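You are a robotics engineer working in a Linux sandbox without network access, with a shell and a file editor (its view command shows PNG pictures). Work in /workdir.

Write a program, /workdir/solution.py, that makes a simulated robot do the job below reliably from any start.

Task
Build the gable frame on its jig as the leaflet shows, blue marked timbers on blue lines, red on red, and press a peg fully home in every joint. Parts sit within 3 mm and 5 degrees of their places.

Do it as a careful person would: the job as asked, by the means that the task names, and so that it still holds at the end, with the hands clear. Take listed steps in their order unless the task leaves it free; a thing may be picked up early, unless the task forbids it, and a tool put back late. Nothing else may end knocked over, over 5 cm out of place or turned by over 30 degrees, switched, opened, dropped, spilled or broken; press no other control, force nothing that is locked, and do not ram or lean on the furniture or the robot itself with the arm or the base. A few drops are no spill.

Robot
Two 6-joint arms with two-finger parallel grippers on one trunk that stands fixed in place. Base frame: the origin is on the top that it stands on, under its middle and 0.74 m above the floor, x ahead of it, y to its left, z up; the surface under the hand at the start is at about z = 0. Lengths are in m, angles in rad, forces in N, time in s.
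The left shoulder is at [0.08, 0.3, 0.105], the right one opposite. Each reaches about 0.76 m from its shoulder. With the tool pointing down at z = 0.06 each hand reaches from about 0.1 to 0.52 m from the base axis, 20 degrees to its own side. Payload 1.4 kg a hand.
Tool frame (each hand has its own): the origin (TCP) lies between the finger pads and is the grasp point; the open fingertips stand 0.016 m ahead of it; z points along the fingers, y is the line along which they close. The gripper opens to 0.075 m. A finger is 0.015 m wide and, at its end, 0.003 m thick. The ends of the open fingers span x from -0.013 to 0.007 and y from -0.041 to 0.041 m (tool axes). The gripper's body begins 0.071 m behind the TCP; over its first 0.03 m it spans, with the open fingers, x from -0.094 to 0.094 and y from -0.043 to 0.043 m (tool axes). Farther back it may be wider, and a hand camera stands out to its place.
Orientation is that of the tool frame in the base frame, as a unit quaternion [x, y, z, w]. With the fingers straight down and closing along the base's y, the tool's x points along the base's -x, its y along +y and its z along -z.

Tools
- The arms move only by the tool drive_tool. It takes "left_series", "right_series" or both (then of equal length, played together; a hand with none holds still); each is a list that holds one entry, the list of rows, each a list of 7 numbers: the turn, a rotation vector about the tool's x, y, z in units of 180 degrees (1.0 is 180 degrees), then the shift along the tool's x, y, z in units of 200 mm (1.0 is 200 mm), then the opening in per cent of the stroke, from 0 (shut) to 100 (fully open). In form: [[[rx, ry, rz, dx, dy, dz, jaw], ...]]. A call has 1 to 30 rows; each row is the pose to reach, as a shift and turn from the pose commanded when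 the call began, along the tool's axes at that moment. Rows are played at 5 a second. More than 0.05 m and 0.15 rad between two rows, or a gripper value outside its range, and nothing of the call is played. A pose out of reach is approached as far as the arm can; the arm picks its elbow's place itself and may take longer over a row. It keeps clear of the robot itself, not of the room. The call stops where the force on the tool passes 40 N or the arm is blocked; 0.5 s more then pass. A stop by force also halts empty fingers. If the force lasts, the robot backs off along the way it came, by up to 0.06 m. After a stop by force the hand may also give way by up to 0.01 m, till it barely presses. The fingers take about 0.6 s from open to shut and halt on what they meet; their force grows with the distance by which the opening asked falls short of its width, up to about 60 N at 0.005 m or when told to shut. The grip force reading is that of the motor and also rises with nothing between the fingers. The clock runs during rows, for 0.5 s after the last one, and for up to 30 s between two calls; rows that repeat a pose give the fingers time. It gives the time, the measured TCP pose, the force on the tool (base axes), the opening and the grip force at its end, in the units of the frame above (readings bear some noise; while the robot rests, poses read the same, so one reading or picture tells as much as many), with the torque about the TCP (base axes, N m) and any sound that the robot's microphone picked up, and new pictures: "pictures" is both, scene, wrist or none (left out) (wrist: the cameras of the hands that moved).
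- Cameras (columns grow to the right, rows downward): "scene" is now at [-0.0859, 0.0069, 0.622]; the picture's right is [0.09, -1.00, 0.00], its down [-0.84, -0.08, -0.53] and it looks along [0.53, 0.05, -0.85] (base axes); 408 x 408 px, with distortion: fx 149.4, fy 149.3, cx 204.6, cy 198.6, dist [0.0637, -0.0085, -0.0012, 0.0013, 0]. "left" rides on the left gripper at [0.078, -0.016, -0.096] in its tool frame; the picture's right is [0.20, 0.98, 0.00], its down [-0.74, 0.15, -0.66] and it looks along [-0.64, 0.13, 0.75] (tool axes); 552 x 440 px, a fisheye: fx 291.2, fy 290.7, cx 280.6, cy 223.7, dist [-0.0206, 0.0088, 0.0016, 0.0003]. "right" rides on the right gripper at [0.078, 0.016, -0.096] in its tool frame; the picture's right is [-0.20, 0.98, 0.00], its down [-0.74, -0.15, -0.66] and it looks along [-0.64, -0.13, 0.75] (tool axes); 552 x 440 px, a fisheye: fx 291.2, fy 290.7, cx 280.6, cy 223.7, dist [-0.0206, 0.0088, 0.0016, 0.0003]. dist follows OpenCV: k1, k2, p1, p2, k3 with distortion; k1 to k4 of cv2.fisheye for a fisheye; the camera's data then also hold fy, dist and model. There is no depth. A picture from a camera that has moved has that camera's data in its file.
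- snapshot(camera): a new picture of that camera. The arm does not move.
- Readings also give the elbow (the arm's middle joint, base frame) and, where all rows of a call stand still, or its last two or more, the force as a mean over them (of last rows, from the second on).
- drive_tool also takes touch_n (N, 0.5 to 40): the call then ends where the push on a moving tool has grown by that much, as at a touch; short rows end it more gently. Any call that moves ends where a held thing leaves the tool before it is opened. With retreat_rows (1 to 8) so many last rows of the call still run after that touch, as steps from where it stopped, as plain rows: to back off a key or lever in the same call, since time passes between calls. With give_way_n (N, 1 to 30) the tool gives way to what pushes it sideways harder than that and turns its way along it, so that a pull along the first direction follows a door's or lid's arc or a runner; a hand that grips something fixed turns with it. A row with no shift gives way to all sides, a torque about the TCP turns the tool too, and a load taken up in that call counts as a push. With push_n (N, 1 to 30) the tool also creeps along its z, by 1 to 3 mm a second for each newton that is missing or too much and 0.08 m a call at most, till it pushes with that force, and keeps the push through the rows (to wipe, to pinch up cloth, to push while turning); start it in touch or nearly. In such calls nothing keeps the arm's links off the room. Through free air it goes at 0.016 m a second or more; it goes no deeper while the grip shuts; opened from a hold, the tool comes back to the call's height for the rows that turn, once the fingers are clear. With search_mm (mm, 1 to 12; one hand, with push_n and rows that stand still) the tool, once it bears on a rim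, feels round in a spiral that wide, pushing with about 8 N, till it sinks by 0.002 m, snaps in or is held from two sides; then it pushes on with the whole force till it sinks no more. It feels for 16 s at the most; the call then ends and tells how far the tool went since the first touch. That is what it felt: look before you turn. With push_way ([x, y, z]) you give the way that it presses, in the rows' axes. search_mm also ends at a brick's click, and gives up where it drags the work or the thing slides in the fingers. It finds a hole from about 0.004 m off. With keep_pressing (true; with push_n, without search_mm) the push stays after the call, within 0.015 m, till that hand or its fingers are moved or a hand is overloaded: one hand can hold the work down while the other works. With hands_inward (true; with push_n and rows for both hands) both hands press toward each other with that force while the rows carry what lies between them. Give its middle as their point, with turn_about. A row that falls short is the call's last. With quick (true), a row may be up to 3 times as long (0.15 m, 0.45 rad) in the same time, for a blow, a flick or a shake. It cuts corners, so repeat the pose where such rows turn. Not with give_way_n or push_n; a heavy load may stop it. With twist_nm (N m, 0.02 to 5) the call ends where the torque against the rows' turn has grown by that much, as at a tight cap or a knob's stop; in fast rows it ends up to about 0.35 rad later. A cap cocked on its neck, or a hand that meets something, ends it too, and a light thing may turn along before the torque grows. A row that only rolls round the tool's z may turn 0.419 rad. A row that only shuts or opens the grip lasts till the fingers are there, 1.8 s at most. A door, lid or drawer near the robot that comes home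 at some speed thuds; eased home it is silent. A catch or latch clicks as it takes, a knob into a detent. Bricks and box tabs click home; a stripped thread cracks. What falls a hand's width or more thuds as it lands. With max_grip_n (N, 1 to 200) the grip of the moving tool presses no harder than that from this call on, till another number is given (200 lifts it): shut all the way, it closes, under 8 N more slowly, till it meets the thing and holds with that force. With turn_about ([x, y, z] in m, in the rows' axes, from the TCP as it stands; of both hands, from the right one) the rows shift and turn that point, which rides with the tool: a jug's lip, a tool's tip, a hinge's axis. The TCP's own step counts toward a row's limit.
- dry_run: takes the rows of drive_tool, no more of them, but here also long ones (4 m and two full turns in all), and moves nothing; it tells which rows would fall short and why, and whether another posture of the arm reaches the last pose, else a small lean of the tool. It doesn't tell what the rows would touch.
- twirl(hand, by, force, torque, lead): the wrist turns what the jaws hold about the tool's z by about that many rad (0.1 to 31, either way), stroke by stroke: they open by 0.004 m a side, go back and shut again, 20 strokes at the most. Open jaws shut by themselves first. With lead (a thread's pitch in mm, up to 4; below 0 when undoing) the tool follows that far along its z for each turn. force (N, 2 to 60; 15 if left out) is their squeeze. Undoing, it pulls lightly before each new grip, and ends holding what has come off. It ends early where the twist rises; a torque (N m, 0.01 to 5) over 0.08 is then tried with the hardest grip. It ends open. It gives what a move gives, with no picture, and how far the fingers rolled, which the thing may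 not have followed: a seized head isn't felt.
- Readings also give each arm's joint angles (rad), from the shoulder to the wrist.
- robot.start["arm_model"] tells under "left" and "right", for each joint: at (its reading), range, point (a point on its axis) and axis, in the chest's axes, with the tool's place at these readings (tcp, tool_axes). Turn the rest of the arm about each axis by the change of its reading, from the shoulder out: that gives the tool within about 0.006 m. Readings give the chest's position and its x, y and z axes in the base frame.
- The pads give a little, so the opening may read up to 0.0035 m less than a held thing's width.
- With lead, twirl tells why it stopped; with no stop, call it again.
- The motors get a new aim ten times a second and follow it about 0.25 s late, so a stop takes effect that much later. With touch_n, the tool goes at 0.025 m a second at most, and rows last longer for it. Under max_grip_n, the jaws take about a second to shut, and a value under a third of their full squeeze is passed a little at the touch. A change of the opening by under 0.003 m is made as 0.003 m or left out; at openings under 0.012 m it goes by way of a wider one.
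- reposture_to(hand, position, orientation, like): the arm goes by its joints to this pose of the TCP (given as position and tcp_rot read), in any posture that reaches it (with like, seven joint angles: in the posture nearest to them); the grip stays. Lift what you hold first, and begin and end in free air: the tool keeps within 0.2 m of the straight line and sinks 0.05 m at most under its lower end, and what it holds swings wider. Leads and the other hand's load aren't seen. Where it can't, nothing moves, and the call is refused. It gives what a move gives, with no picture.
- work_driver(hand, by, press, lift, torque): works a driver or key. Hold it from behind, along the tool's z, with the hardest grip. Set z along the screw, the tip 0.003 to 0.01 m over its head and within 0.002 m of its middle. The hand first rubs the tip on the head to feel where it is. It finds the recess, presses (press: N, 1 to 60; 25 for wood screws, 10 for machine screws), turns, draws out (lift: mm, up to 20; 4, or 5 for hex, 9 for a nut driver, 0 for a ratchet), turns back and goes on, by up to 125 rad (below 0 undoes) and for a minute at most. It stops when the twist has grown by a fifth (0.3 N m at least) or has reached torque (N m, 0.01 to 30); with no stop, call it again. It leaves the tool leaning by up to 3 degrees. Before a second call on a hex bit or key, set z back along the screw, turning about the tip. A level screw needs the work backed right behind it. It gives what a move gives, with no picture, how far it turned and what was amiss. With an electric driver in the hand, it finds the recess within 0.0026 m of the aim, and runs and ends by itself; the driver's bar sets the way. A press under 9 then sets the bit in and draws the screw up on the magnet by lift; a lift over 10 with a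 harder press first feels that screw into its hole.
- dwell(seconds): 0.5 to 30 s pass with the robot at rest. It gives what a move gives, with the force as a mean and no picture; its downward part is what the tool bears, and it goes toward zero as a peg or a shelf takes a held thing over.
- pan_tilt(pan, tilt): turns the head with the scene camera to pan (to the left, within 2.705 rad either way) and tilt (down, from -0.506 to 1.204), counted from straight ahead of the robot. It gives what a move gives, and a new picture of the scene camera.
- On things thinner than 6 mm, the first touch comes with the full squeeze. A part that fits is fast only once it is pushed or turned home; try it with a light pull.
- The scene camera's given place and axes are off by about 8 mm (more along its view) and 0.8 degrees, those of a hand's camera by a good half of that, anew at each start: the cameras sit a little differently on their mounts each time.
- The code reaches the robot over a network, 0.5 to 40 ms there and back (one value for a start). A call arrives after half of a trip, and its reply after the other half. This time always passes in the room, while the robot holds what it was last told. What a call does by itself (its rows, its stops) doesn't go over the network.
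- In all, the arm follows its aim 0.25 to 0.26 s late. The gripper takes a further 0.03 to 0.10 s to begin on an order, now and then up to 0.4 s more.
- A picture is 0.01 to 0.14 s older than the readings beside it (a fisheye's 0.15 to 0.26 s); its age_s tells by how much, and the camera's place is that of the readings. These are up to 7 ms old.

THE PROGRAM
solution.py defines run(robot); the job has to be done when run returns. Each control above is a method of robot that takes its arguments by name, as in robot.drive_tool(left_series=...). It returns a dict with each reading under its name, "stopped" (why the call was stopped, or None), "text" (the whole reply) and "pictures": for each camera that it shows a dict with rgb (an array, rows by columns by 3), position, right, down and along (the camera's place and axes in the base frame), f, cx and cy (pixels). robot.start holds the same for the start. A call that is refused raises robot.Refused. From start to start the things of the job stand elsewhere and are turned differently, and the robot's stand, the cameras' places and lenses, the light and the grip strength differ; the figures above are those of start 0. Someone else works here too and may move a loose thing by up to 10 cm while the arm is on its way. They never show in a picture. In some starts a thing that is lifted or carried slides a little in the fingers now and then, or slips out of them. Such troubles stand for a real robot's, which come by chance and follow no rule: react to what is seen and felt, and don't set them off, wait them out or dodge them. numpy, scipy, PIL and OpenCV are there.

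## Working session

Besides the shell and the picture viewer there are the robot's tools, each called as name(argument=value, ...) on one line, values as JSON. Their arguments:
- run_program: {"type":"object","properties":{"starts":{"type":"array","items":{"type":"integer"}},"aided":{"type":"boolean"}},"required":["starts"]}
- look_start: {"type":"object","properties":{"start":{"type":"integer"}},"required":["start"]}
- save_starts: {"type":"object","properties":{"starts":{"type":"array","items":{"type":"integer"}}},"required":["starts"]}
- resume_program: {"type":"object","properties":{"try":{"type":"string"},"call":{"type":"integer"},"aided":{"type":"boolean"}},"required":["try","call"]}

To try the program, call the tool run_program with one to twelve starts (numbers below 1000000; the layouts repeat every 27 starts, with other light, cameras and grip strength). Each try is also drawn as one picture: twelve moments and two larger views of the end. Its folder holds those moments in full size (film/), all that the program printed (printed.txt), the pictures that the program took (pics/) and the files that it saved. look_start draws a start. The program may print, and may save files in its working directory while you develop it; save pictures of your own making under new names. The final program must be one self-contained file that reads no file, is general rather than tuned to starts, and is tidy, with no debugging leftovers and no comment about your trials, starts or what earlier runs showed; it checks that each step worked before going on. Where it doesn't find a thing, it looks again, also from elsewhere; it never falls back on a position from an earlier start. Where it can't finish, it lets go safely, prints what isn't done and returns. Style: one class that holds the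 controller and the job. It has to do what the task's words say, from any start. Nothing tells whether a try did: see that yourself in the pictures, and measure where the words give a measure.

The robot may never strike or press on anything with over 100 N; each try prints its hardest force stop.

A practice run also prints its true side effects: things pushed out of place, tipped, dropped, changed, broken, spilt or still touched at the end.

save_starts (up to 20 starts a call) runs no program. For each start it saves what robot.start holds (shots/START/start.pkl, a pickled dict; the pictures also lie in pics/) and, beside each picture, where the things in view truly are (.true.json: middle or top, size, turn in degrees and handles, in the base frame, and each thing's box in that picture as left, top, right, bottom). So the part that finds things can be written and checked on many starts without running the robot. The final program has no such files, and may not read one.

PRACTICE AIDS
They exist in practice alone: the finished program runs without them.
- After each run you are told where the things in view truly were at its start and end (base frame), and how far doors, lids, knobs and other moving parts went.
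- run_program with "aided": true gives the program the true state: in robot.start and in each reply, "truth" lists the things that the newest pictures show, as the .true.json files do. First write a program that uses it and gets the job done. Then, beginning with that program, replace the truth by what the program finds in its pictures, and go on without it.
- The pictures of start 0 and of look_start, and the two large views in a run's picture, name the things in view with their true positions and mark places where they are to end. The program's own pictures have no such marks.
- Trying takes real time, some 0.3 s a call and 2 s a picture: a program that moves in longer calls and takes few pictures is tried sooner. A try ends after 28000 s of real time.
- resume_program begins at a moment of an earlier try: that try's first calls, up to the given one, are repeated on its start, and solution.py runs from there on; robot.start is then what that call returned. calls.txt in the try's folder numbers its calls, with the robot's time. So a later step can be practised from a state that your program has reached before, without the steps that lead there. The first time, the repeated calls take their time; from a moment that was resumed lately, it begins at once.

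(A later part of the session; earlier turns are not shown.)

View /workdir/tmp/a.png

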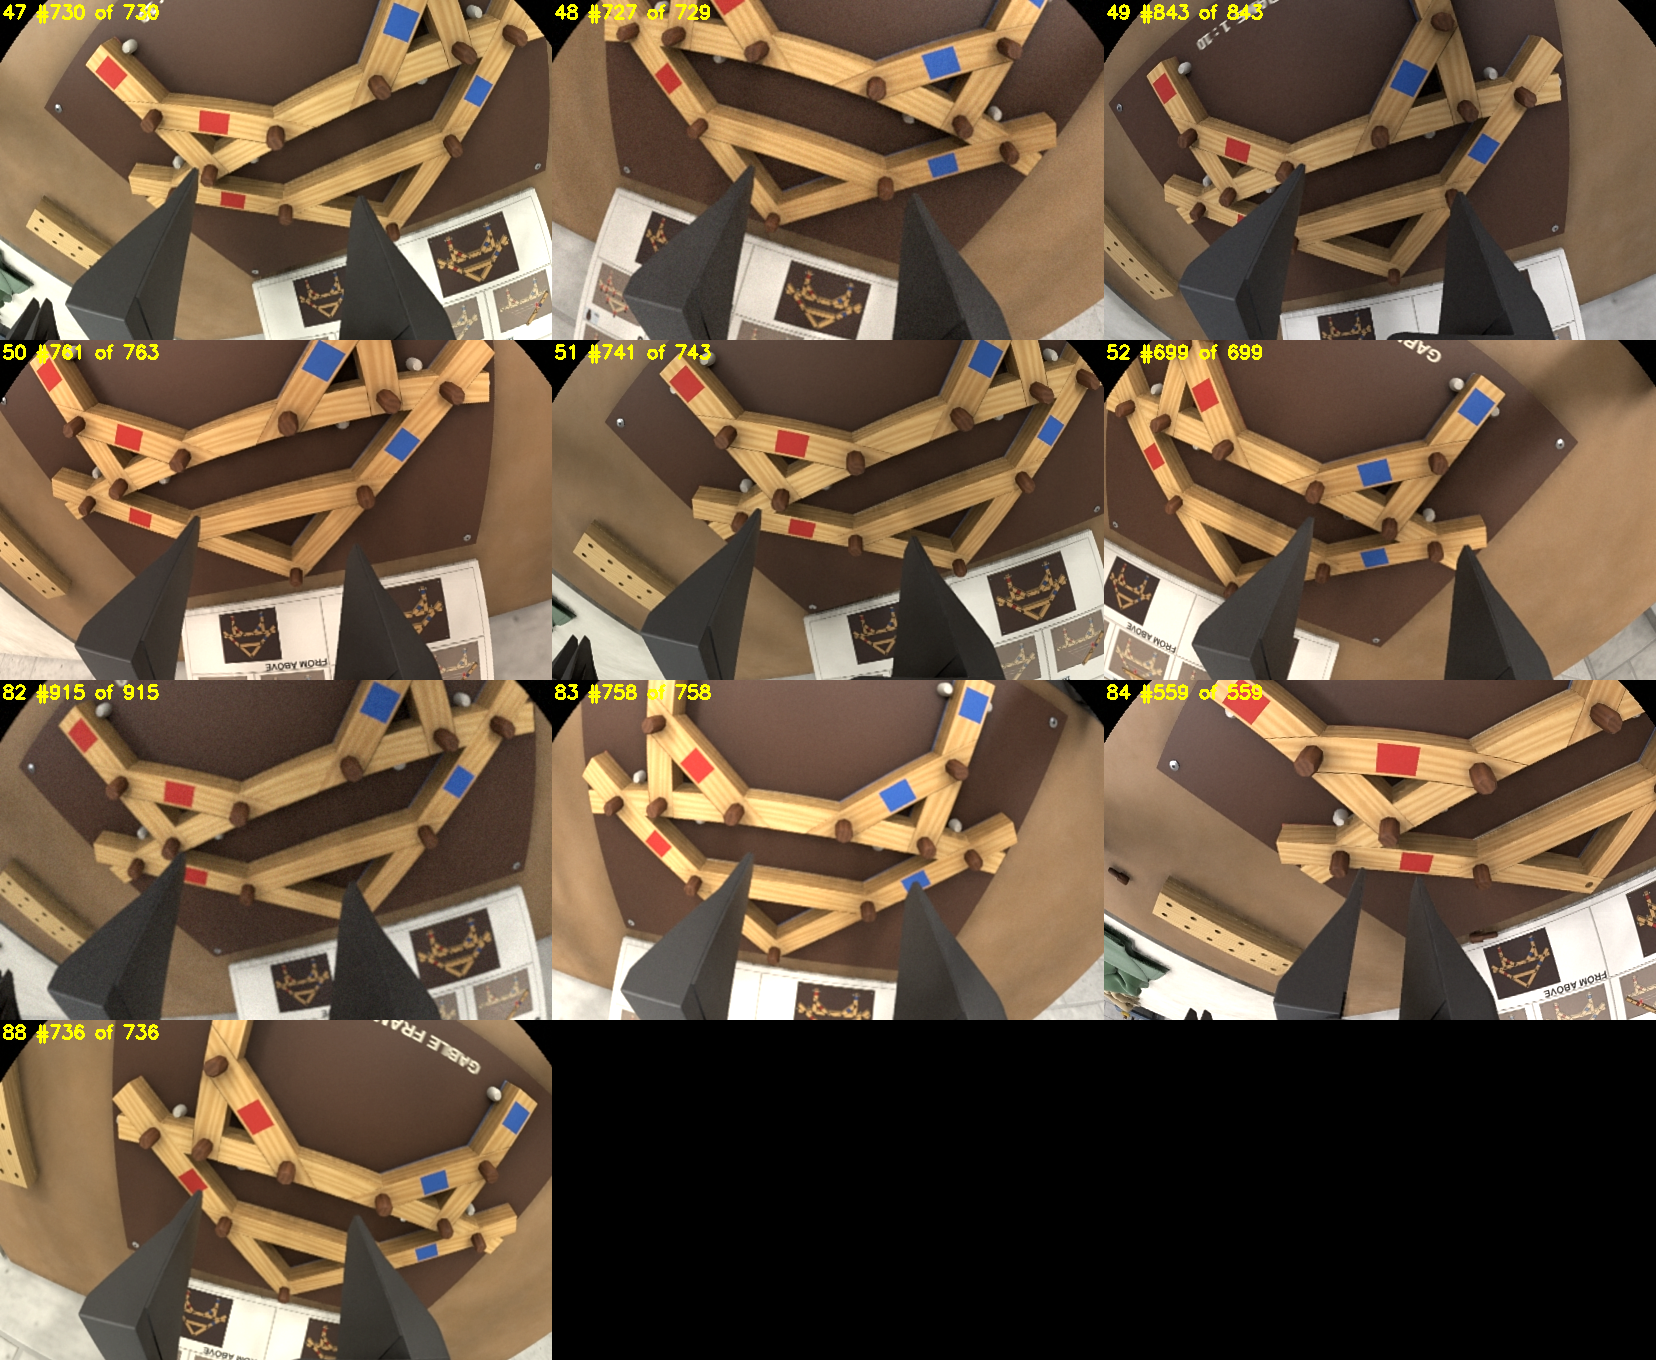

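```bash
cd /workdir; cat src/i_pegs.py src/j_job.py
```

```text
    # ---- taking up pegs

    @staticmethod
    def peg_grips(width, styles=PLAIN_GRIPS):
        """Tool poses in a lying peg's frame for its shank, its head or its ends, what speaks against each,
        and which of them let the right hand pass it to the left one."""
        ends, shank = width == HEAD + SHANK, width == 2 * SHANK_RADIUS
        turn, clear, tilt, lean, skew, aside, across = (styles * [1, 1, 1, 1 - ends, 1 - shank, 1 - shank, 1]).T
        tools = (spin(Y, np.pi / 2) @ spin(Z, turn + skew + ends * np.pi / 2) @ spin(X, lean) @ spin(Y, tilt)
                 @ shift(MM + aside, across, -FINGERTIP))
        points = apply(tools, finger_points([width + PEG_ROOM]))
        depth = HEAD_RADIUS - clear - points[..., 0].max(1)
        beside, above = (np.where(points[..., 0] + depth[:, None] > -reach, points[..., 2], 1).min(1)
                         for reach in (HEAD_RADIUS + MM, 24 * MM))
        tools = shift(depth, 0, 3.5 * MM - beside if shank else (SHANK * ends - HEAD) / 2) @ tools
        off_centre, off_middle = np.abs(aside) + np.abs(skew) * width / 2, np.abs(across) + np.abs(skew) * 5 * MM
        costs = (((6 * MM - depth) / (3 * MM))**2 + 2 * ends + (off_centre / (3 * MM))**2 + (off_middle / (2 * MM))**2
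                 + (np.maximum(np.abs(tilt) - 0.6, 0) / 0.15)**2 + (lean / 0.15)**2 * (1 - ends))
        sound = ((lean == 0) | (clear < MM)) & (np.abs(lean) < 0.27) & (depth > -2 * MM)
        sound &= (off_centre < 7 * MM) & (off_middle < 5 * MM)
        q = np.nan_to_num(inverse("right", MEETING @ tools))
        handy = shank & (beside - above < 2.6 * MM) & (slack(q) > 0.1) & (np.abs(q[:, 4]) < HANDOVER_BEND)
        return tools, np.where(sound, costs, np.inf), handy

    @staticmethod
    def head_grip(tilt):
        """The pose in the tool frame of a peg that is held by its head, with the tip tilted toward the camera."""
        return shift(-1.5 * MM, 0, FINGERTIP) @ spin(Y, tilt) @ shift(z=5 * MM + 7 * MM * np.abs(np.sin(tilt)))

    def plan_head_grip(self, arm, poses, reliefs, tilts=HEAD_TILTS):
        """For each pose of a standing peg and each tilt, the least cost of holding its head, and the turn for that."""
        turns = np.arange(0, 2 * np.pi, 0.1)
        tools = poses[:, None, None] @ spin(Z, turns) @ inv(self.head_grip(np.array(tilts)))[:, None]
        bend, roll = np.moveaxis(np.nan_to_num(self.joints(arm, tools)[..., 4:]), -1, 0)
        costs = self.costs(arm, tools, [2 * HEAD_RADIUS + PEG_ROOM], reliefs) + 4 * bend**2 + roll**2 / 2
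        return costs.min(-1) + (np.array(tilts) / 0.4)**2, turns[costs.argmin(-1)]

    def plan_side_grip(self, arm, peg, width, reliefs, thorough):
        """The best of the plain grips of this width on a lying peg, or the best that a search finds."""
        styles, scale = PLAIN_GRIPS, GRIP_SPREAD
        if thorough:
            styles = np.repeat(styles[styles[:, 1] < MM], 30, 0)
            styles = np.vstack([PLAIN_GRIPS, styles + scale * self.rng.normal(size=styles.shape)])
        for _ in range(5 if thorough else 1):
            tools, costs, handy = self.peg_grips(width, styles)
            handy &= arm is self.right
            costs += self.costs(arm, peg.pose @ tools, [width, width + PEG_ROOM], reliefs) + 5 * ~handy
            order, scale = np.argsort(costs)[:12], 0.6 * scale
            styles = offspring(styles[order], 20, scale, self.rng)
        return Plan(costs[order[0]], peg, arm, tools[order[0]], width, handy[order[0]])

    def plan_peg(self, peg, reliefs, thorough=False):
        """The best grip on a peg, with the tool's pose in the peg's frame; a handy grip leads on to a joint."""
        plans = []
        for arm in (self.right, self.left):
            if standing(peg):
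                homes = np.array([self.home(joint) for joint in ([peg.joint] if peg.joint else self.open_joints())])
                costs, turns = self.plan_head_grip(arm, np.r_[peg.pose[None], homes], reliefs)
                total = costs[0] + costs[1:].min(0)
                tool = spin(Z, turns[0, total.argmin()]) @ inv(self.head_grip(HEAD_TILTS[total.argmin()]))
                plans.append(Plan(total.min() - 20, peg, arm, tool, 2 * HEAD_RADIUS, True))
            elif not upended(peg) and norm(place(peg.pose) - arm_base(arm.hand)) < REACH:
                plans += [self.plan_side_grip(arm, peg, width, reliefs, thorough)
                          for width in (2 * SHANK_RADIUS, 2 * HEAD_RADIUS, HEAD + SHANK)]
        return min(plans, key=lambda plan: plan.cost, default=Plan(np.inf, peg))

    def improve(self, plan):
        """Looks harder for a way to get at a lying peg whose plain grips are awkward."""
        peg, reliefs = plan.thing, self.widened(plan.thing)
        if plan.cost > PLAIN and not standing(peg):
            plan = self.plan_peg(peg, reliefs, thorough=True)
            plan = self.or_push(plan, reliefs, lambda pose: self.plan_peg(new_peg(pose, 1), reliefs).cost)
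        return self.feasible(plan)

    def close_in(self, arm, peg, tool, opening):
        """Brings the fingers close over a peg; gives the view from there and the peg as that shows it."""
        planned = peg.pose
        view = self.reach_for(arm, planned @ tool)
        self.review(view)
        self.lose(peg, place(planned))
        seen = self.detect_pegs([view], place(planned))
        same = [new for new in seen if norm(spine(new.pose) - spine(planned)).max() < 7 * MM]
        if not same:
            raise Trouble("a peg has moved")
        peg, arm.opening = same[0], opening
        fingers = apply(peg.pose @ tool, finger_points([opening - 2 * MM]))
        if (height(self.relief(self.things()), fingers) > fingers[:, 2] + 4 * MM).sum() > 2:
            self.pegs, self.stirred = self.pegs + [peg], None
            raise Trouble("a peg lies closer to something than it seemed")
        view = self.steer(arm, view, shift(z=0.018) @ peg.pose @ tool, pace=0.008, look=True)
        if not standing(peg):
            peg.pose = fit_peg(view, peg.pose, spread([0.003, 0.003, 0.05], [MM, MM, 0.1 * MM])).pose
        return view, peg

    def pick_peg(self, plan):
        arm = plan.arm
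        view, peg = self.close_in(arm, plan.thing, plan.tool, plan.width + PEG_ROOM)
        tool = shift(z=0 if standing(peg) else -1.5 * MM) @ peg.pose @ plan.tool
        self.descend(arm, view, tool, 0.005)
        self.grasp(arm, peg, inv(tool) @ peg.pose, plan.width)
        self.lift(arm)
        print('   picked', self.robot.n, round(float(peg.score), 2), arm.width)

    def relocate(self, plan):
        """Brings a peg to a better place."""
        if plan.way is None:
            self.pick_peg(plan)
            self.lay_handy(plan.arm)
        else:
            self.push(plan)

    def lay_handy(self, arm):
        """Lays the held peg down where the right hand gets a good grip on its shank."""
        reliefs, (tools, costs, handy) = self.widened(arm.held), self.peg_grips(2 * SHANK_RADIUS)
        poses = self.free_spots(arm.held, reliefs, spin(Y, np.pi / 2))
        total = self.costs(arm, poses @ inv(arm.grip), [arm.width + PEG_ROOM], reliefs)
        total += 3 * norm(place(poses) - place(self.tool(arm)))
        grips = tools[np.argsort(costs + 99 * ~handy)[:3]]
        total += self.costs(self.right, poses[:, None] @ grips, [2 * SHANK_RADIUS + PEG_ROOM], reliefs).min(1)
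        if np.isinf(total.min()):
            raise Trouble("there is no handy place for a peg")
        self.lay_down(arm, poses[total.argmin()])

    def arm_error(self, view):
        """Where the jig and the frame show the tool to be, in the frame of the tool as it is reckoned."""
        with contextlib.suppress(Trouble):
            self.localise(view)
        return inv(self.tool(view.arm)) @ self.view_tool(view)

    def hand_over(self, tilt):
        """The left hand takes the head of the peg that the right one holds out; the right camera measures that grip."""
        left, right, grip = self.left, self.right, self.head_grip(tilt)
        across = unit(np.cross(right.grip[:3, 2], [0, 0, 1]))
        right.grip[:3, :2] = np.c_[np.cross(across, right.grip[:3, 2]), across]
        right_error = self.arm_error(self.travel(right, MEETING @ inv(right.grip), look=True))
        self.check_hold(right)
        left.opening, tool = 0.026, self.tool(right) @ right_error @ right.grip @ spin(Z, np.pi / 2) @ inv(grip)
        self.travel(left, tool @ shift(z=-APPROACH))
        view = self.move(left, tool @ shift(z=-0.02), pace=0.008, look=True)
        left_error = self.arm_error(view)
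        self.steer(left, view, tool, pace=0.006)
        if self.shut(left, 2 * HEAD_RADIUS):
            left.held, left.grip, right.held = right.held, grip, None
            view, tool = self.set_opening(right, 0.04, look=True), self.tool(left) @ left_error
            view.pose = self.tool(right) @ right_error @ self.mount(right)
            view.free = hide(view, view.free, [apply(tool, solid) for solid in gripper_solids(left.width)], 1)
            cov = spread([0.01, 0.02, 0.01], [2 * MM, 0.1 * MM, 2.5 * MM], tool)
            fit = fit_peg(view, tool @ grip, cov, SHANK_OUTLINE)
            print('   across', self.robot.n, fit.count, round(fit.share, 2), (place(inv(tool @ grip) @ fit.pose) * 1e3).round(1))
            if fit.share > 0.55:
                left.grip = inv(tool) @ fit.pose
        else:
            self.set_opening(left, 0.03)
        self.move(left, self.tool(left, left.want) @ shift(z=-APPROACH), pace=0.012)
        if left.held is None:
            raise Trouble("the left hand missed a peg")

    # ---- driving pegs home

    def open_joints(self):
        return [joint for joint in JOINTS if joint not in [peg.joint for peg in self.pegs]]

    def home(self, joint):
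        """The pose of a peg that is home in a joint."""
        return shift(*self.hole(joint[1], joint[0])) @ DOWN

    def measure_peg(self, view, doubt):
        """Measures how a peg that is held by the head sits in the fingers, save for its distance from the camera."""
        arm, tool = view.arm, self.view_tool(view)
        axes = tool.copy()
        axes[:3, 2] = unit(tip_of(tool @ arm.grip) - place(view.pose))
        axes[:3, 0] = unit(np.cross(axes[:3, 1], axes[:3, 2]))
        fit = fit_peg(view, tool @ arm.grip, spread([0.003] * 3, [doubt, doubt / 2, 0.01 * MM], axes), SHANK_OUTLINE)
        if fit.share < 0.4 and doubt > MM:  # it may have slid a long way
            fit = fit_peg(view, tool @ arm.grip, spread([0.003] * 3, [4 * MM, MM, 0.01 * MM], axes), SHANK_OUTLINE)
        if fit.share > 0.7:
            arm.grip = inv(tool) @ fit.pose
        print('    measured', fit.count, round(fit.share, 2), (tip_of(arm.grip) * 1e3).round(1))

    def peg_error(self, view, doubt=0):
        """Adds to the view the held peg's tip, how far that is off its hole, and how high over its home.

        With a doubt (m), the peg is first measured in the fingers."""
        self.check_hold(view.arm)
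        if doubt:
            self.measure_peg(view, doubt)
        view.tip = tip_of(self.view_tool(self.localise(view)) @ view.arm.grip)
        miss = view.tip - tip_of(self.home(view.arm.held.joint))
        view.off, view.high = norm(miss[:2]), miss[2]
        print('    ', self.robot.n, (miss * 1e3).round(1))
        return view

    def slide_on_ray(self, view, way, length):
        """Corrects the held peg's distance from the camera, so that its tip goes so far this way."""
        ray = unit(view.tip - place(view.pose))
        view.arm.grip = shift(*length / (ray @ way) * ray @ self.view_tool(view)[:3, :3]) @ view.arm.grip

    def enter_hole(self, arm, turn):
        """Steers the held peg's tip into its hole.

        Where it lands on the rim, that tells its distance from the camera and how it drifts on the way down."""
        def goal(high):
            return shift(z=high) @ self.home(arm.held.joint) @ spin(Z, turn) @ inv(arm.grip)

        self.park(self.other(arm))
        view, offset = self.travel(arm, goal(SHANK + 0.02), look=True), np.zeros(3)
        for attempt in range(9):
            self.peg_error(view, 1.5 * MM)
            for _ in range(4 if attempt else 3):
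                view = self.steer(arm, view, goal(SHANK + (5 if attempt else 6) * MM), pace=0.006, look=True)
                if self.peg_error(view, 0.4 * MM).off < MM:
                    break
            self.steer(arm, view, shift(*offset) @ goal(SHANK - 9 * MM), pace=0.004)
            self.bear(arm, tip_of(arm.grip), 16)
            view = self.peg_error(self.ease(arm, look=True))
            hidden = sample(view.oak, project(view, view.tip + np.outer((1, 2, 3), [0, 0, MM]))).max() < 0.5
            print('    tip', sample(view.oak, project(view, view.tip + np.outer((1, 2, 3), [0, 0, MM]))))
            if hidden and view.high < SHANK - 2 * MM and view.off < 5 * MM:
                way = unit((view.tip - place(view.pose)) * (1, 1, 0))
                self.slide_on_ray(view, way, (place(goal(0) @ arm.grip) - view.tip) @ way)
                print('   entered', attempt, (tip_of(arm.grip) * 1e3).round(1))
                return
            self.slide_on_ray(view, np.eye(3)[Z], 0.75 * np.clip(SHANK - view.high, -5 * MM, 5 * MM))
            miss = (tip_of(self.view_tool(view) @ arm.grip) - place(self.home(arm.held.joint))) * (1, 1, 0)
            offset = np.clip(offset - 0.4 * miss, -2.5 * MM, 2.5 * MM)
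            view = self.move(arm, shift(z=0.016) @ self.tool(arm), pace=0.008, look=True)
        raise Trouble("a peg does not find its hole")

    def press_peg(self, arm):
        """Presses the held peg home, works the timbers into line where it sticks, lets go and looks how it sits."""
        peg, tip = arm.held, tip_of(arm.grip)
        for attempt in range(3):
            with contextlib.suppress(Trouble):  # the robot ends a press that is too much for its joints
                self.bear(arm, tip, 26)
                if attempt or peg.presses:
                    self.wiggle(arm, tip, np.diag([0.03, 0.03, 0]), 2, 26)
                    self.bear(arm, tip, 34)
            view = self.peg_error(self.ease(arm, look=True))
            if view.high < 3 * MM or attempt == 2:
                break
            toward = np.clip(self.hole(*peg.joint[:2]) - view.tip, -4 * MM, 4 * MM)[:2]
            self.wiggle(arm, tip, np.diag([0.05, 0.05, 0]), 3.5 + 0.7 * (attempt + peg.presses), 4, toward)
        print('  clearance', -apply(inv(arm.grip), finger_points([0]))[:, 2].max() * 1e3)
        peg.presses += 1
        self.check_peg(self.leave_peg(arm, look=True), peg)

    def leave_peg(self, arm, **options):
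        """Lets go of a peg that stands in its joint."""
        peg = arm.held
        view = self.let_go(arm, 2 * HEAD_RADIUS + PEG_ROOM, **options)
        peg.pose = self.home(peg.joint)
        self.pegs.append(peg)
        return view

    def check_peg(self, view, peg):
        """Measures how far a peg stands out of its joint and notes whether it is home; an unclear one is not."""
        self.localise(view)
        home = self.home(peg.joint)
        ray = place(home) - place(view.pose)
        cov = spread([0.005] * 3, [0.2 * MM, MM, 5 * MM], spin(Z, np.arctan2(ray[1], ray[0])))
        fit = fit_peg(view, shift(z=4 * MM) @ home, cov, HEAD_OUTLINE)
        oak = sample(view.oak, project(view, spine(home)[:5])).mean()
        print('  checked', self.robot.n, fit.count, round(fit.share, 2), oak.round(2), ((place(fit.pose) - place(home)) * 1e3).round(1))
        if oak < 0.3 and fit.share < 0.6:
            self.lose(peg, place(home))
            raise Trouble("a peg is not in its joint")
        peg.pose = fit.pose if fit.share >= 0.6 else shift(z=4 * MM) @ home
        peg.seated = peg.pose[2, 3] - home[2, 3] < (1.2 + 0.4 * peg.presses) * MM or peg.presses > 5

    def press_again(self, arm, peg, tool):
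        """Takes another look at a peg that stands in its joint and, if it is not home, presses it by the head."""
        view = self.reach_for(arm, peg.pose @ tool)
        self.check_peg(view, peg)
        if peg.seated:
            return
        arm.opening = 2 * HEAD_RADIUS + PEG_ROOM
        for lift in (0.02, 0, 0, 0):
            view = self.localise(self.steer(arm, view, shift(z=lift) @ peg.pose @ tool, pace=0.006, look=True))
            print('    regrip', self.robot.n, ((place(self.view_tool(view)) - place(peg.pose @ tool)) * 1e3).round(1))
            if norm(place(self.view_tool(view)) - place(peg.pose @ tool)) < 1.8 * MM:
                break
        self.grasp(arm, peg, inv(self.view_tool(view)) @ peg.pose, 2 * HEAD_RADIUS)
        self.press_peg(arm)

    def load_peg(self, plan):
        """Gets a peg into a hand by its head and chooses its joint; gives that arm and its turn about the peg."""
        stood = standing(plan.thing)
        self.pick_peg(plan)
        if stood:
            arm, joints, tilts = plan.arm, self.open_joints(), [np.arcsin(plan.arm.grip[0, 2])]
        else:
            arm, joints, tilts = self.left, self.open_joints()[:1], HEAD_TILTS
        homes = np.array([self.home(joint) for joint in joints])
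        costs, turns = self.plan_head_grip(arm, homes, self.widened(None), tilts)
        joint, tilt = np.unravel_index(costs.argmin(), costs.shape)
        print('   joint', joints[joint], tilts[tilt], costs.min().round(1), 'nominal', tip_of(self.head_grip(tilts[tilt])) * 1e3)
        if arm.held is None:
            self.hand_over(tilts[tilt])
        arm.held.joint = joints[joint]
        return arm, turns[joint, tilt]

    def place_peg(self, searches):
        """Brings one more peg home, the easiest first; while none is known, it uses up the searches of the table."""
        done = len(self.seated_pegs())
        for _ in range(12):
            self.look_round()
            while len(self.pegs) == done and searches:
                self.take_stock(searches.pop(0))
            plans = [self.plan_peg(peg, self.widened(peg)) for peg in self.pegs if not peg.seated]
            if not plans:
                raise Trouble("no more pegs are to be seen")
            plan = min(plans, key=lambda plan: min(plan.cost, 100) + 100 * max(CLEARLY - plan.thing.score, 0))
            plan = self.improve(plan)
            print('peg', self.robot.n, round(plan.cost, 1), plan.arm.hand, round(plan.width, 3), plan.handy, place(plan.thing.pose) * 1e3, inv(plan.tool)[:3, 2], plan.way)
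            if plan.thing.joint:
                self.press_again(plan.arm, plan.thing, plan.tool)
            elif plan.handy:
                arm, turn = self.load_peg(plan)
                self.enter_hole(arm, turn)
                self.press_peg(arm)
            else:
                self.relocate(plan)
            if len(self.seated_pegs()) > done:
                return
        raise Trouble("a peg does not get home")

    # ---- the whole job

    def build(self):
        """Does the job in the leaflet's order, ends with the hands clear, and tells what is not done."""
        try:
            for arm in self.arms:
                self.persist(self.calibrate, arm, tries=3)
            self.persist(self.take_stock, tries=3)
            dump(self, 'survey.pkl')
            for timber in self.timbers.values():
                self.persist(self.fit_timber, timber)
                dump(self, f't{sum(t.seated for t in self.timbers.values()) - 1}.pkl')
            while len(self.seated_pegs()) < len(JOINTS):
                self.persist(self.place_peg, list(SEARCHES))
                dump(self, f'p{len(self.seated_pegs()) - 1}.pkl')
            self.persist(self.inspect, tries=3)
        except Trouble as trouble:
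            print(f"Stopped: {trouble}.")
        finally:
            self.stand_clear()
            self.report()

    def inspect(self):
        """Looks over the finished frame; a timber that is not seen in its seat counts as not seated."""
        unseen = set(self.timbers)
        for view in self.survey(self.left, np.array([place(t.pose) for t in self.timbers.values()]), 8, passes=4):
            with contextlib.suppress(Trouble):
                unseen -= {name for name, fit in self.localise(view).fits.items() if fit.count > 8 and fit.share > 0.7}
            print('inspect', self.robot.n, unseen)
            if not unseen:
                return
        for name in unseen:
            self.timbers[name].seated = False

    def stand_clear(self):
        """Lays down whatever the hands still hold and takes them away from the frame."""
        with contextlib.suppress(Trouble):
            self.persist(self.recover, tries=3)
        for arm in self.arms:
            with contextlib.suppress(Trouble):
                self.persist(self.park, arm, tries=2)

    def report(self):
        pegged = [peg.joint for peg in self.seated_pegs() if peg.pose[2, 3] < self.home(peg.joint)[2, 3] + 3 * MM]
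        undone = [f"the {name} is not in its seat" for name, timber in self.timbers.items() if not timber.seated]
        undone += [f"no peg is home in the joint of {lower} and {upper}" for lower, upper, at in JOINTS
                   if (lower, upper, at) not in pegged]
        print("Not done: " + "; ".join(undone) + "." if undone else "The frame is built and every peg is home.")


def run(robot):
    GableBuilder(robot).build()
```

```bash
cd /workdir; cat src/g_grasp.py; ls runs/053_start84; ls runs/053_start84/pics | wc -l; cat tmp/t124.py
```

```text
    # ---- choosing grips

    def widened(self, but):
        """The relief of all other things, widened by one millimetre after another."""
        reliefs = [self.relief(self.things(but))]
        for step in range(7):
            reliefs.append(cv2.dilate(reliefs[-1], cv2.getStructuringElement(1 - step % 2, (3, 3))))
        return reliefs

    def costs(self, arm, tools, openings, reliefs, floor=WRIST_FLOOR):
        """How awkward each tool pose is, for the joints and for the room round the fingers; endless if it cannot be."""
        if len(tools) > 1 and tools.size > 50000:
            halves = np.array_split(tools, 2)
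            return np.concatenate([self.costs(arm, half, openings, reliefs, floor) for half in halves])
        q, hull = self.joints(arm, tools), np.vstack([finger_points(openings), place(arm.mount) + (0.02, 0, 0.01)])
        free = np.minimum(slack(q), slack(self.joints(arm, shift(z=APPROACH) @ tools)))
        able = (free > 0.03) & (place(tools @ inv(FLANGE))[..., 2] > floor)
        points, costs = apply(tools[able], hull), np.full(free.shape, np.inf)
        column, row = np.moveaxis(cell(points), -1, 0)
        margin = sum((relief[row, column] * MM < points[..., 2] + MM).all(-1) for relief in reliefs) - 1.0
        margin = np.minimum(margin, (self.room(points) + 8 * MM) / MM)
        costs[able] = np.where(margin >= 0, 16 / np.maximum(margin, 0.8)**2 + 0.15 / free[able], np.inf)
        able &= (costs < np.inf) & (body_gap(tools[..., None, :3, 3]) < 0.17)
        costs[able] += (np.maximum(0.035 - body_gap(apply(forward(arm.hand, q[able]), hull)), 0) / (5 * MM))**2
        for failed in self.failed_grips:
            alike = norm(tools[..., :3, :3] - failed[:3, :3]).max(-1) < 0.35
            costs += 6 * alike * (norm(place(tools) - place(failed)) < 0.02)
        return costs

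    def pushers(self, ground, middle):
        """Poses of the shut fingers for pushing a thing from the origin along x, their costs, and their run-ups."""
        turn, tilt, lean, aside, gap, high = self.rng.triangular(-1, 0, 1, (6, 1200))
        turn, aside, gap = 1.6 * turn, 0.012 * aside, 0.03 * np.abs(gap)
        tools = (spin(Z, turn + np.pi * (np.arange(len(turn)) + 0.5)) @ DOWN @ spin(X, lean) @ spin(Y, tilt)
                 @ shift(MM, 0, -FINGERTIP))
        lowest = apply(tools, np.vstack(gripper_solids(0)[1:]))[..., 2].min(1)
        z = ground + MM + 2 * np.abs(high) * max(middle - ground - 4 * MM, 0)
        costs = 6 * np.sin(turn)**2 + 4 * tilt**2 + 8 * lean**2 + (aside / (6 * MM))**2 + 60 * gap
        return shift(-0.012 - gap, aside, z - lowest) @ tools, costs, gap

    def or_push(self, plan, reliefs, grip_cost):
        """The plan for a grip or, if that is awkward, for a push to a pose whose grip_cost is lower.

        A peg that stands on its head is pushed by its shank, so that it lies down."""
        if plan.cost < AWKWARD:
            return plan
        thing, plans, core = plan.thing, [plan], keel(plan.thing)
        body, middle, with_thing = np.vstack(solids(thing, thing.pose)), core.mean(0), self.widened(None)
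        lowest = thing.pose[2, 3] + 5 * MM if upended(thing) else height(reliefs[0], core).min()
        tools, styles, gaps = self.pushers(lowest, middle[2])
        frame = cv2.dilate(self.relief([other for other in self.things() if other.seated]), np.ones((7, 7), np.uint8))
        wary = [np.maximum(relief, frame * (frame * MM > BOARD_TOP + PIN_HEIGHT + MM)) for relief in reliefs]
        if thing.name == "peg":
            courses = grid(heading(self.jig) + np.arange(16) * np.pi / 8, [0.042]).T
        else:
            courses = grid(heading(thing.pose) + np.arange(4) * np.pi / 2, (0.04, 0.07, 0.11)).T
        for (angle, length), arm in itertools.product(courses, self.arms):
            way = length * spin(Z, angle)[:3, 0]
            swept = core + np.multiply.outer(np.linspace(0.2, 1, 9), way)[:, None]
            radii = norm([middle, middle + way] - arm_base(arm.hand))
            barred = (height(reliefs[0], swept) > swept[..., 2] + MM).any() or self.room(body + way) < -5 * MM
            if barred or radii[0] > REACH:
                continue
            starts = shift(*middle[:2]) @ spin(Z, angle) @ shift(((body - middle) @ unit(way)).min()) @ tools
            runs = np.outer(length + 0.006 + gaps, unit(way))
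            costs = styles + np.maximum(self.costs(arm, starts, [0], with_thing),
                                        self.costs(arm, shift(*runs.T) @ starts, [0], wary))
            few = np.argsort(costs)[:20]
            strokes = shift(*np.multiply.outer(runs[few].T, np.linspace(0, 1, 18))) @ starts[few, None]
            costs = np.maximum(costs[few], styles[few] + self.costs(arm, strokes, [0], wary).max(1))
            cost = 6 + costs.min() + min(grip_cost(shift(*way) @ thing.pose), AWKWARD) + 30 * length
            cost += 60 * np.diff(np.abs(radii - 0.35))[0]
            best = few[costs.argmin()]
            plans.append(Plan(cost, thing, arm, inv(thing.pose) @ starts[best], way=runs[best]))
        return min(plans, key=lambda plan: plan.cost)

    def feasible(self, plan):
        if np.isinf(plan.cost):
            self.lose(plan.thing, place(plan.thing.pose))
            raise Trouble(f"no grip suits the {plan.thing.name}")
        return plan

    def free_spots(self, thing, reliefs, lying=np.eye(4)):
        """Poses within reach of both arms at which the thing would lie on level ground, clear of all else."""
        x, y, turn = grid(np.arange(-0.24, 0.16, 0.03), np.arange(-0.43, 0.35, 0.035), np.arange(16) * np.pi / 8)
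        poses, body = self.jig @ shift(x, y) @ spin(Z, turn), np.vstack(solids(thing, lying))
        poses = level(poses, self.ground(place(poses)) - body[:, 2].min())
        points = apply(poses, body)
        clear = height(reliefs[-1], points).max(-1) < points[..., 2].min(-1) + MM
        borne = height(reliefs[0], points).min(-1) > points[..., 2].min(-1) - MM
        if thing.name == "peg":
            clear &= np.min([self.seat_gap(timber, points) for timber in self.timbers.values()], 0) > 0.02
        return poses[clear & borne & (self.room(points) > 0.015)] @ lying

    def seat_gap(self, timber, points):
        """How far each set of points stays from a timber's seat."""
        return outside(timber.outline, apply(inv(self.jig @ timber.seat), points)).min(-1)

    # ---- gripping and letting go

    def reach_for(self, arm, tool, up=(0, 0, 1)):
        """Takes the open hand to a view from over a grip, which counts as failed until it has held something."""
        self.park(self.other(arm))
        self.failed_grips.append(tool)
        arm.opening = 0.06
        return self.travel(arm, shift(*np.multiply(up, APPROACH)) @ tool, look=True)

    def push(self, plan):
        """Pushes a thing along with the shut fingers."""
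        arm, tool = plan.arm, plan.thing.pose @ plan.tool
        self.reach_for(arm, tool)
        self.lose(plan.thing, place(plan.thing.pose) + 0.7 * plan.way)
        self.descend(arm, self.set_opening(arm, 0, look=True), tool, 0.006)
        self.move(arm, shift(*plan.way) @ self.tool(arm, arm.want), pace=0.006)
        self.move(arm, shift(*(0, 0, APPROACH) - 0.015 * unit(plan.way)) @ self.tool(arm, arm.want), pace=0.01)

    def shut(self, arm, width):
        """Closes the fingers; tells whether they hold something of this width."""
        with contextlib.suppress(Trouble):
            self.set_opening(arm, 0)
        return max(width - 5 * MM, 4 * MM) < arm.width < max(width, 2 * HEAD_RADIUS) + 3 * MM

    def grasp(self, arm, thing, grip, width):
        """Closes the fingers on a thing that is to sit in them as the grip says."""
        if not self.shut(arm, width):
            self.let_go(arm, max(width, arm.width) + 12 * MM)
            raise Trouble(f"the fingers missed the {thing.name}")
        self.lose(thing, place(self.tool(arm)))
        arm.held, arm.grip, self.stirred = thing, grip, None
        self.failed_grips.pop()

    def lift(self, arm, **options):
        return self.move(arm, shift(z=APPROACH) @ self.tool(arm, arm.want), pace=0.01, **options)

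    def let_go(self, arm, opening, **options):
        """Opens the fingers and lifts them straight off."""
        self.ease(arm)
        self.set_opening(arm, opening)
        arm.held = None
        return self.lift(arm, **options)

    @staticmethod
    def check_hold(arm):
        if arm.width < 3 * MM:
            raise Trouble(f"the {arm.held.name} slipped out")

    def measure_grip(self, view, doubt):
        """Measures how the held timber sits in the fingers; doubt is how far it may have slid (m)."""
        arm, tool, fits = view.arm, self.view_tool(view), []
        self.check_hold(arm)
        cov = spread([0.006, 12 * doubt, 0.006], [doubt, 0.7 * MM, doubt], tool)
        tilt, along, deep = grid((0, -0.12, 0.12), (0, -7, 7, -14, 14), (0, 5, -5))
        for start in shift(along * MM, 0, deep * MM) @ spin(Y, tilt):
            fits.append(fit_thing(view, arm.held, tool @ start @ arm.grip, cov, place(tool)))
            if fits[0].share > 0.76:
                break
        fit = max(fits, key=lambda fit: fit.evidence)
        if fit.share < 0.5:
            raise Trouble(f"the {arm.held.name} is not to be seen in the fingers")
        arm.grip = inv(tool) @ fit.pose
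        return view

    def lay_down(self, arm, pose):
        """Lays the held thing down at a pose."""
        thing = arm.held
        thing.joint = None
        self.park(self.other(arm))
        view = self.travel(arm, shift(z=APPROACH) @ pose @ inv(arm.grip), look=True)
        self.check_hold(arm)
        if thing.name != "peg":
            with contextlib.suppress(Trouble):
                self.measure_grip(view, 2 * MM)
        self.steer(arm, view, shift(z=-MM) @ pose @ inv(arm.grip), pace=0.008)
        self.let_go(arm, arm.width + 12 * MM)
        thing.pose = pose
        if thing.name == "peg":
            self.pegs.append(thing)

    def set_aside(self, arm):
        """Lays the held thing down at the nearest free spot that its grip allows."""
        thing, reliefs = arm.held, self.widened(arm.held)
        leans = spin(Y, np.pi / 2 + np.array([0, 0.5, 1.0])) if thing.name == "peg" else [np.eye(4)]
        for drop, lying in itertools.product((0, 5 * MM, 12 * MM), leans):
            poses = self.free_spots(thing, reliefs, lying)
            costs = self.costs(arm, shift(z=drop) @ poses @ inv(arm.grip), [arm.width + 12 * MM], reliefs)
            if costs.min(initial=np.inf) < np.inf:
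                return self.lay_down(arm, poses[(costs + 10 * norm(place(poses) - place(self.tool(arm)))).argmin()])
        self.move(arm, shift(z=self.under_floor(arm) - 0.018) @ self.tool(arm))
        self.lose(thing, place(self.tool(arm)))
        self.let_go(arm, arm.width + 12 * MM)

    def recover(self):
        """Brings both hands back to being empty and clear of the table."""
        for arm in self.arms:
            self.set_opening(arm, arm.opening)
            if arm.held is not None and arm.width < 3 * MM:
                self.lose(arm.held, place(self.tool(arm)))
                arm.held = None
            if arm.held is not None and arm.held.name == "peg" and arm.held.joint:
                if (self.tool(arm) @ arm.grip)[2, 3] < self.home(arm.held.joint)[2, 3] + SHANK - 4 * MM:
                    self.leave_peg(arm)  # pulling at it would lift its timber
            if self.under_floor(arm) > 0:
                self.rise(arm, self.under_floor(arm))
        for arm in self.arms:
            if arm.held is not None:
                self.set_aside(arm)

    def persist(self, step, *arguments, tries=20):
        """Does a step of the job, and again after clearing up what went wrong."""
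        for attempt in range(tries):
            try:
                if attempt:
                    self.recover()
                return step(*arguments)
            except (Trouble, self.robot.Refused, ValueError) as trouble:  # the last: a fit had nothing to go on
                print('TROUBLE', trouble, self.robot.n); dump(self, f'trouble{self.robot.n}.pkl')
                reason = trouble
        raise Trouble(reason)
calls.txt
film
film.png
pics
printed.txt
solution.py
534
exec(open('/workdir/dev/lib.py').read())
ims=[]
for a in sys.argv[2:]:
    s,n0=map(int,a.split(':'))
    fs=sorted((int(os.path.basename(f).split('_')[0]),f) for f in glob.glob(f'/workdir/runs/{sys.argv[1]}_start{s}/pics/*.png'))
    k=min(range(len(fs)),key=lambda i:abs(fs[i][0]-n0))
    for n,f in fs[k-4:k+4]:
        c=cv2.resize(bright(cv2.imread(f)[...,::-1],1.25)[30:330,110:450],None,fx=.6,fy=.6,interpolation=cv2.INTER_AREA); cv2.putText(c,f'{s} '+os.path.basename(f)[:-4],(2,14),0,0.5,(255,255,0),1); ims.append(c)
tile(ims,8)
```

```bash
cd /workdir; cat tmp/t121.py; ls runs/053_start84/pics | sed -n '440,534p' | tr '\n' ' '; echo; sed -n '505,700p' runs/053_start84/calls.txt | awk '{printf "%s:%s:%s ", $1,$2,substr($4,1,3)}'; ls shots | tr '\n' ' '; ls dev tmp | tr '\n' ' '
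```

```text
exec(open('/workdir/dev/lib.py').read())
run=sys.argv[1]; lo,hi=map(int,sys.argv[2:4]); ims=[]
fs=sorted((int(os.path.basename(f).split('_')[0]),f) for f in glob.glob(f'/workdir/runs/{run}/pics/*.png'))
for n,f in fs:
    if lo<=n<=hi:
        c=cv2.resize(bright(cv2.imread(f)[...,::-1],1.2),None,fx=.45,fy=.45,interpolation=cv2.INTER_AREA); cv2.putText(c,os.path.basename(f)[:-4],(2,14),0,0.5,(255,255,0),1); ims.append(c)
print(len(ims)); tile(ims[:36],6)
550_left.png 551_left.json 551_left.png 554_left.json 554_left.png 556_left.json 556_left.png 559_left.json 559_left.png 563_right.json 563_right.png 564_right.json 564_right.png 574_right.json 574_right.png 576_right.json 576_right.png 583_right.json 583_right.png 584_right.json 584_right.png 590_right.json 590_right.png 592_right.json 592_right.png 595_right.json 595_right.png 596_right.json 596_right.png 602_right.json 602_right.png 604_right.json 604_right.png 611_right.json 611_right.png 612_right.json 612_right.png 618_right.json 618_right.png 620_right.json 620_right.png 627_right.json 627_right.png 628_right.json 628_right.png 635_right.json 635_right.png 637_right.json 637_right.png 649_right.json 649_right.png 650_right.json 650_right.png 656_right.json 656_right.png 659_right.json 659_right.png 662_right.json 662_right.png 663_right.json 663_right.png 669_right.json 669_right.png 671_right.json 671_right.png 678_right.json 678_right.png 679_right.json 679_right.png 685_right.json 685_right.png 687_right.json 687_right.png 705_right.json 705_right.png 706_right.json 706_right.png 711_right.json 711_right.png 713_right.json 713_right.png 725_right.json 725_right.png 726_right.json 726_right.png 732_right.json 732_right.png 734_right.json 734_right.png 736_right.json 736_right.png 741_right.json 741_right.png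 743_right.json 743_right.png 
505:1099.4:dri 506:1100.3:dri 507:1102.8:dri 508:1104.9:dri 509:1106.4:dri 510:1107.6:dri 511:1109.1:dri 512:1111.2:dri 513:1112.6:dri 514:1113.9:dri 515:1114.8:dri 516:1117.3:dri 517:1118.2:dri 518:1121.5:dri 519:1122.4:dri 520:1135.5:dri 521:1136.8:dri 522:1137.5:rep 523:1138.8:dri 524:1139.6:dri 525:1149.3:dri 526:1150.3:dri 527:1152.2:dri 528:1155.0:dri 529:1158.0:dri 530:1160.1:dri 531:1162.1:dri 532:1163.1:dri 533:1166.7:dri 534:1167.6:dri 535:1181.3:dri 536:1182.1:rep 537:1183.0:dri 538:1185.2:dri 539:1188.0:dri 540:1190.7:dri 541:1192.9:dri 542:1194.3:dri 543:1196.6:dri 544:1197.5:dri 545:1199.3:dri 546:1200.2:dri 547:1215.5:dri 548:1216.8:dri 549:1217.6:rep 550:1218.9:dri 551:1231.5:dri 552:1232.4:dri 553:1234.4:dri 554:1237.2:dri 555:1240.3:dri 556:1242.5:dri 557:1244.0:dri 558:1246.1:dri 559:1247.1:dri 560:1249.1:dri 561:1250.0:dri 562:1260.8:dri 563:1262.2:dri 564:1262.9:rep 565:1264.3:dri 566:1265.2:dri 567:1275.2:dri 568:1276.1:dri 569:1278.1:dri 570:1280.9:dri 571:1284.2:dri 572:1286.4:dri 573:1287.9:dri 574:1290.2:dri 575:1291.2:dri 576:1295.0:dri 577:1295.9:dri 578:1307.5:dri 579:1308.9:dri 580:1309.6:rep 581:1310.9:dri 582:1311.7:dri 583:1319.8:dri 584:1321.1:dri 585:1321.9:rep 586:1323.2:dri 587:1324.0:dri 588:1332.4:dri 589:1333.3:dri 590:1335.3:dri 591:1338.1:dri 592:1341.2:dri 593:1343.4:dri 594:1344.7:dri 595:1347.0:dri 596:1348.0:dri 597:1351.2:dri 598:1352.1:dri 599:1364.7:dri 600:1365.4:rep 601:1366.3:dri 602:1368.3:dri 603:1371.1:dri 604:1373.9:dri 605:1376.0:dri 606:1377.5:dri 607:1379.8:dri 608:1380.8:dri 609:1384.4:dri 610:1385.3:dri 611:1395.2:dri 612:1396.5:dri 613:1397.3:rep 614:1398.6:dri 615:1406.1:dri 616:1407.1:dri 617:1408.8:dri 618:1410.1:dri 619:1411.5:dri 620:1412.2:dri 621:1414.3:dri 622:1415.2:dri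 623:1418.4:dri 624:1419.4:dri 625:1429.7:dri 626:1431.0:dri 627:1431.8:rep 628:1433.1:dri 629:1440.7:dri 630:1442.0:dri 631:1442.8:rep 632:1444.1:dri 633:1444.8:dri 634:1452.1:dri 635:1453.4:dri 636:1454.8:dri 637:1455.5:dri 638:1462.6:dri 639:1463.3:rep 640:1464.3:dri 641:1466.3:dri 642:1467.6:dri 643:1468.4:rep 644:1469.7:dri 645:1471.8:dri 646:1472.7:dri 647:1475.9:dri 648:1476.8:dri 649:1487.8:dri 650:1489.1:dri 651:1489.8:rep 652:1491.2:dri 653:1498.0:dri 654:1499.3:dri 655:1500.1:rep 656:1501.4:dri 657:1509.2:dri 658:1510.1:dri 659:1512.0:dri 660:1513.3:dri 661:1514.7:dri 662:1515.4:dri 663:1517.5:dri 664:1518.4:dri 665:1521.8:dri 666:1522.8:dri 667:1534.1:dri 668:1535.0:dri 669:1536.9:dri 670:1538.2:dri 671:1539.2:dri 672:1541.0:dri 673:1542.0:dri 674:1545.2:dri 675:1546.1:dri 676:1556.8:dri 677:1558.1:dri 678:1558.9:rep 679:1560.2:dri 680:1568.2:dri 681:1569.6:dri 682:1570.3:rep 683:1571.6:dri 684:1572.4:dri 685:1580.5:dri 686:1581.8:dri 687:1582.6:rep 688:1583.9:dri 689:1584.8:dri 690:1591.5:dri 691:1592.9:dri 692:1593.6:rep 693:1594.9:dri 694:1598.3:dri 0 1 10 11 12 13 14 15 16 17 18 19 2 26 29 3 32 34 37 4 43 5 6 7 8 9 dev: base0.py base1.py build.sh cal1.py cal2.py cam.py e1.py e2.py e3.py e4.py fake.py fit5.py hook.py jigfit.py kin.py lib.py mont.py plog.py truth.py x1.py x10.py x11.py x12.py x13.py x2.py x20.py x21.py x22.py x23.py x24.py x25.py x26.py x3.py x4.py x5.py x6.py x7.py x8.py x9.py  tmp: F.pkl F2.pkl S.pkl a.png all.py b.png c1.pkl c2.pkl c3.pkl cal004.pkl checks.pkl clean_v1.py clean_v2.py e1.py e2.py e3.py e4.py e5.py e60.py e61.py e62.py e63.py e64.py e70.py e71.py e72.py e73.py e74.py ed.py enter.npy entries.pkl f_survey_track.py fake fits.pkl fix.py jig004.pkl jig005_0.pkl jig005_1.pkl jig005_2.pkl jig005_3.pkl l1.pkl l2.pkl map.pkl new.txt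 o1.txt o2.txt old.txt pa.pkl pb.pkl pc.pkl pd.pkl pl10.txt pl12.txt pl4.txt pl5.txt pl7.txt pl8.txt sight0.pkl sight1.pkl sight2.pkl sight3.pkl sol_ctx9.py src_before_tidy t1.py t10.py t100.py t101.py t102.py t103.py t104.py t105.py t106.py t107.py t108.py t109.py t11.py t110.py t111.py t112.py t12.py t120.py t121.py t122.py t123.py t124.py t125.py t126.py t127.py t128.py t129.py t13.py t130.py t131.py t132.py t133.py t134.py t135.py t136.py t137.py t138.py t139.py t14.py t15.py t16.py t17.py t18.py t19.py t2.py t20.py t21.py t22.py t23.py t24.py t25.py t26.py t27.py t28.py t29.py t3.py t30.py t31.py t32.py t33.py t34.py t35.py t36.py t37.py t4.py t40.py t41.py t42.py t43.py t44.py t45.py t46.py t47.py t48.py t49.py t5.py t50.py t51.py t52.py t53.py t54.py t55.py t56.py t57.py t58.py t59.py t6.py t60.py t61.py t62.py t63.py t64.py t7.py t70.py t71.py t72.py t73.py t74.py t75.py t76.py t77.py t78.py t8.py t80.py t81.py t82.py t83.py t84.py t85.py t86.py t87.py t88.py t89.py t9.py t90.py t91.py t92.py t93.py t94.py t95.py t96.py t97.py t98.py t99.py 
```

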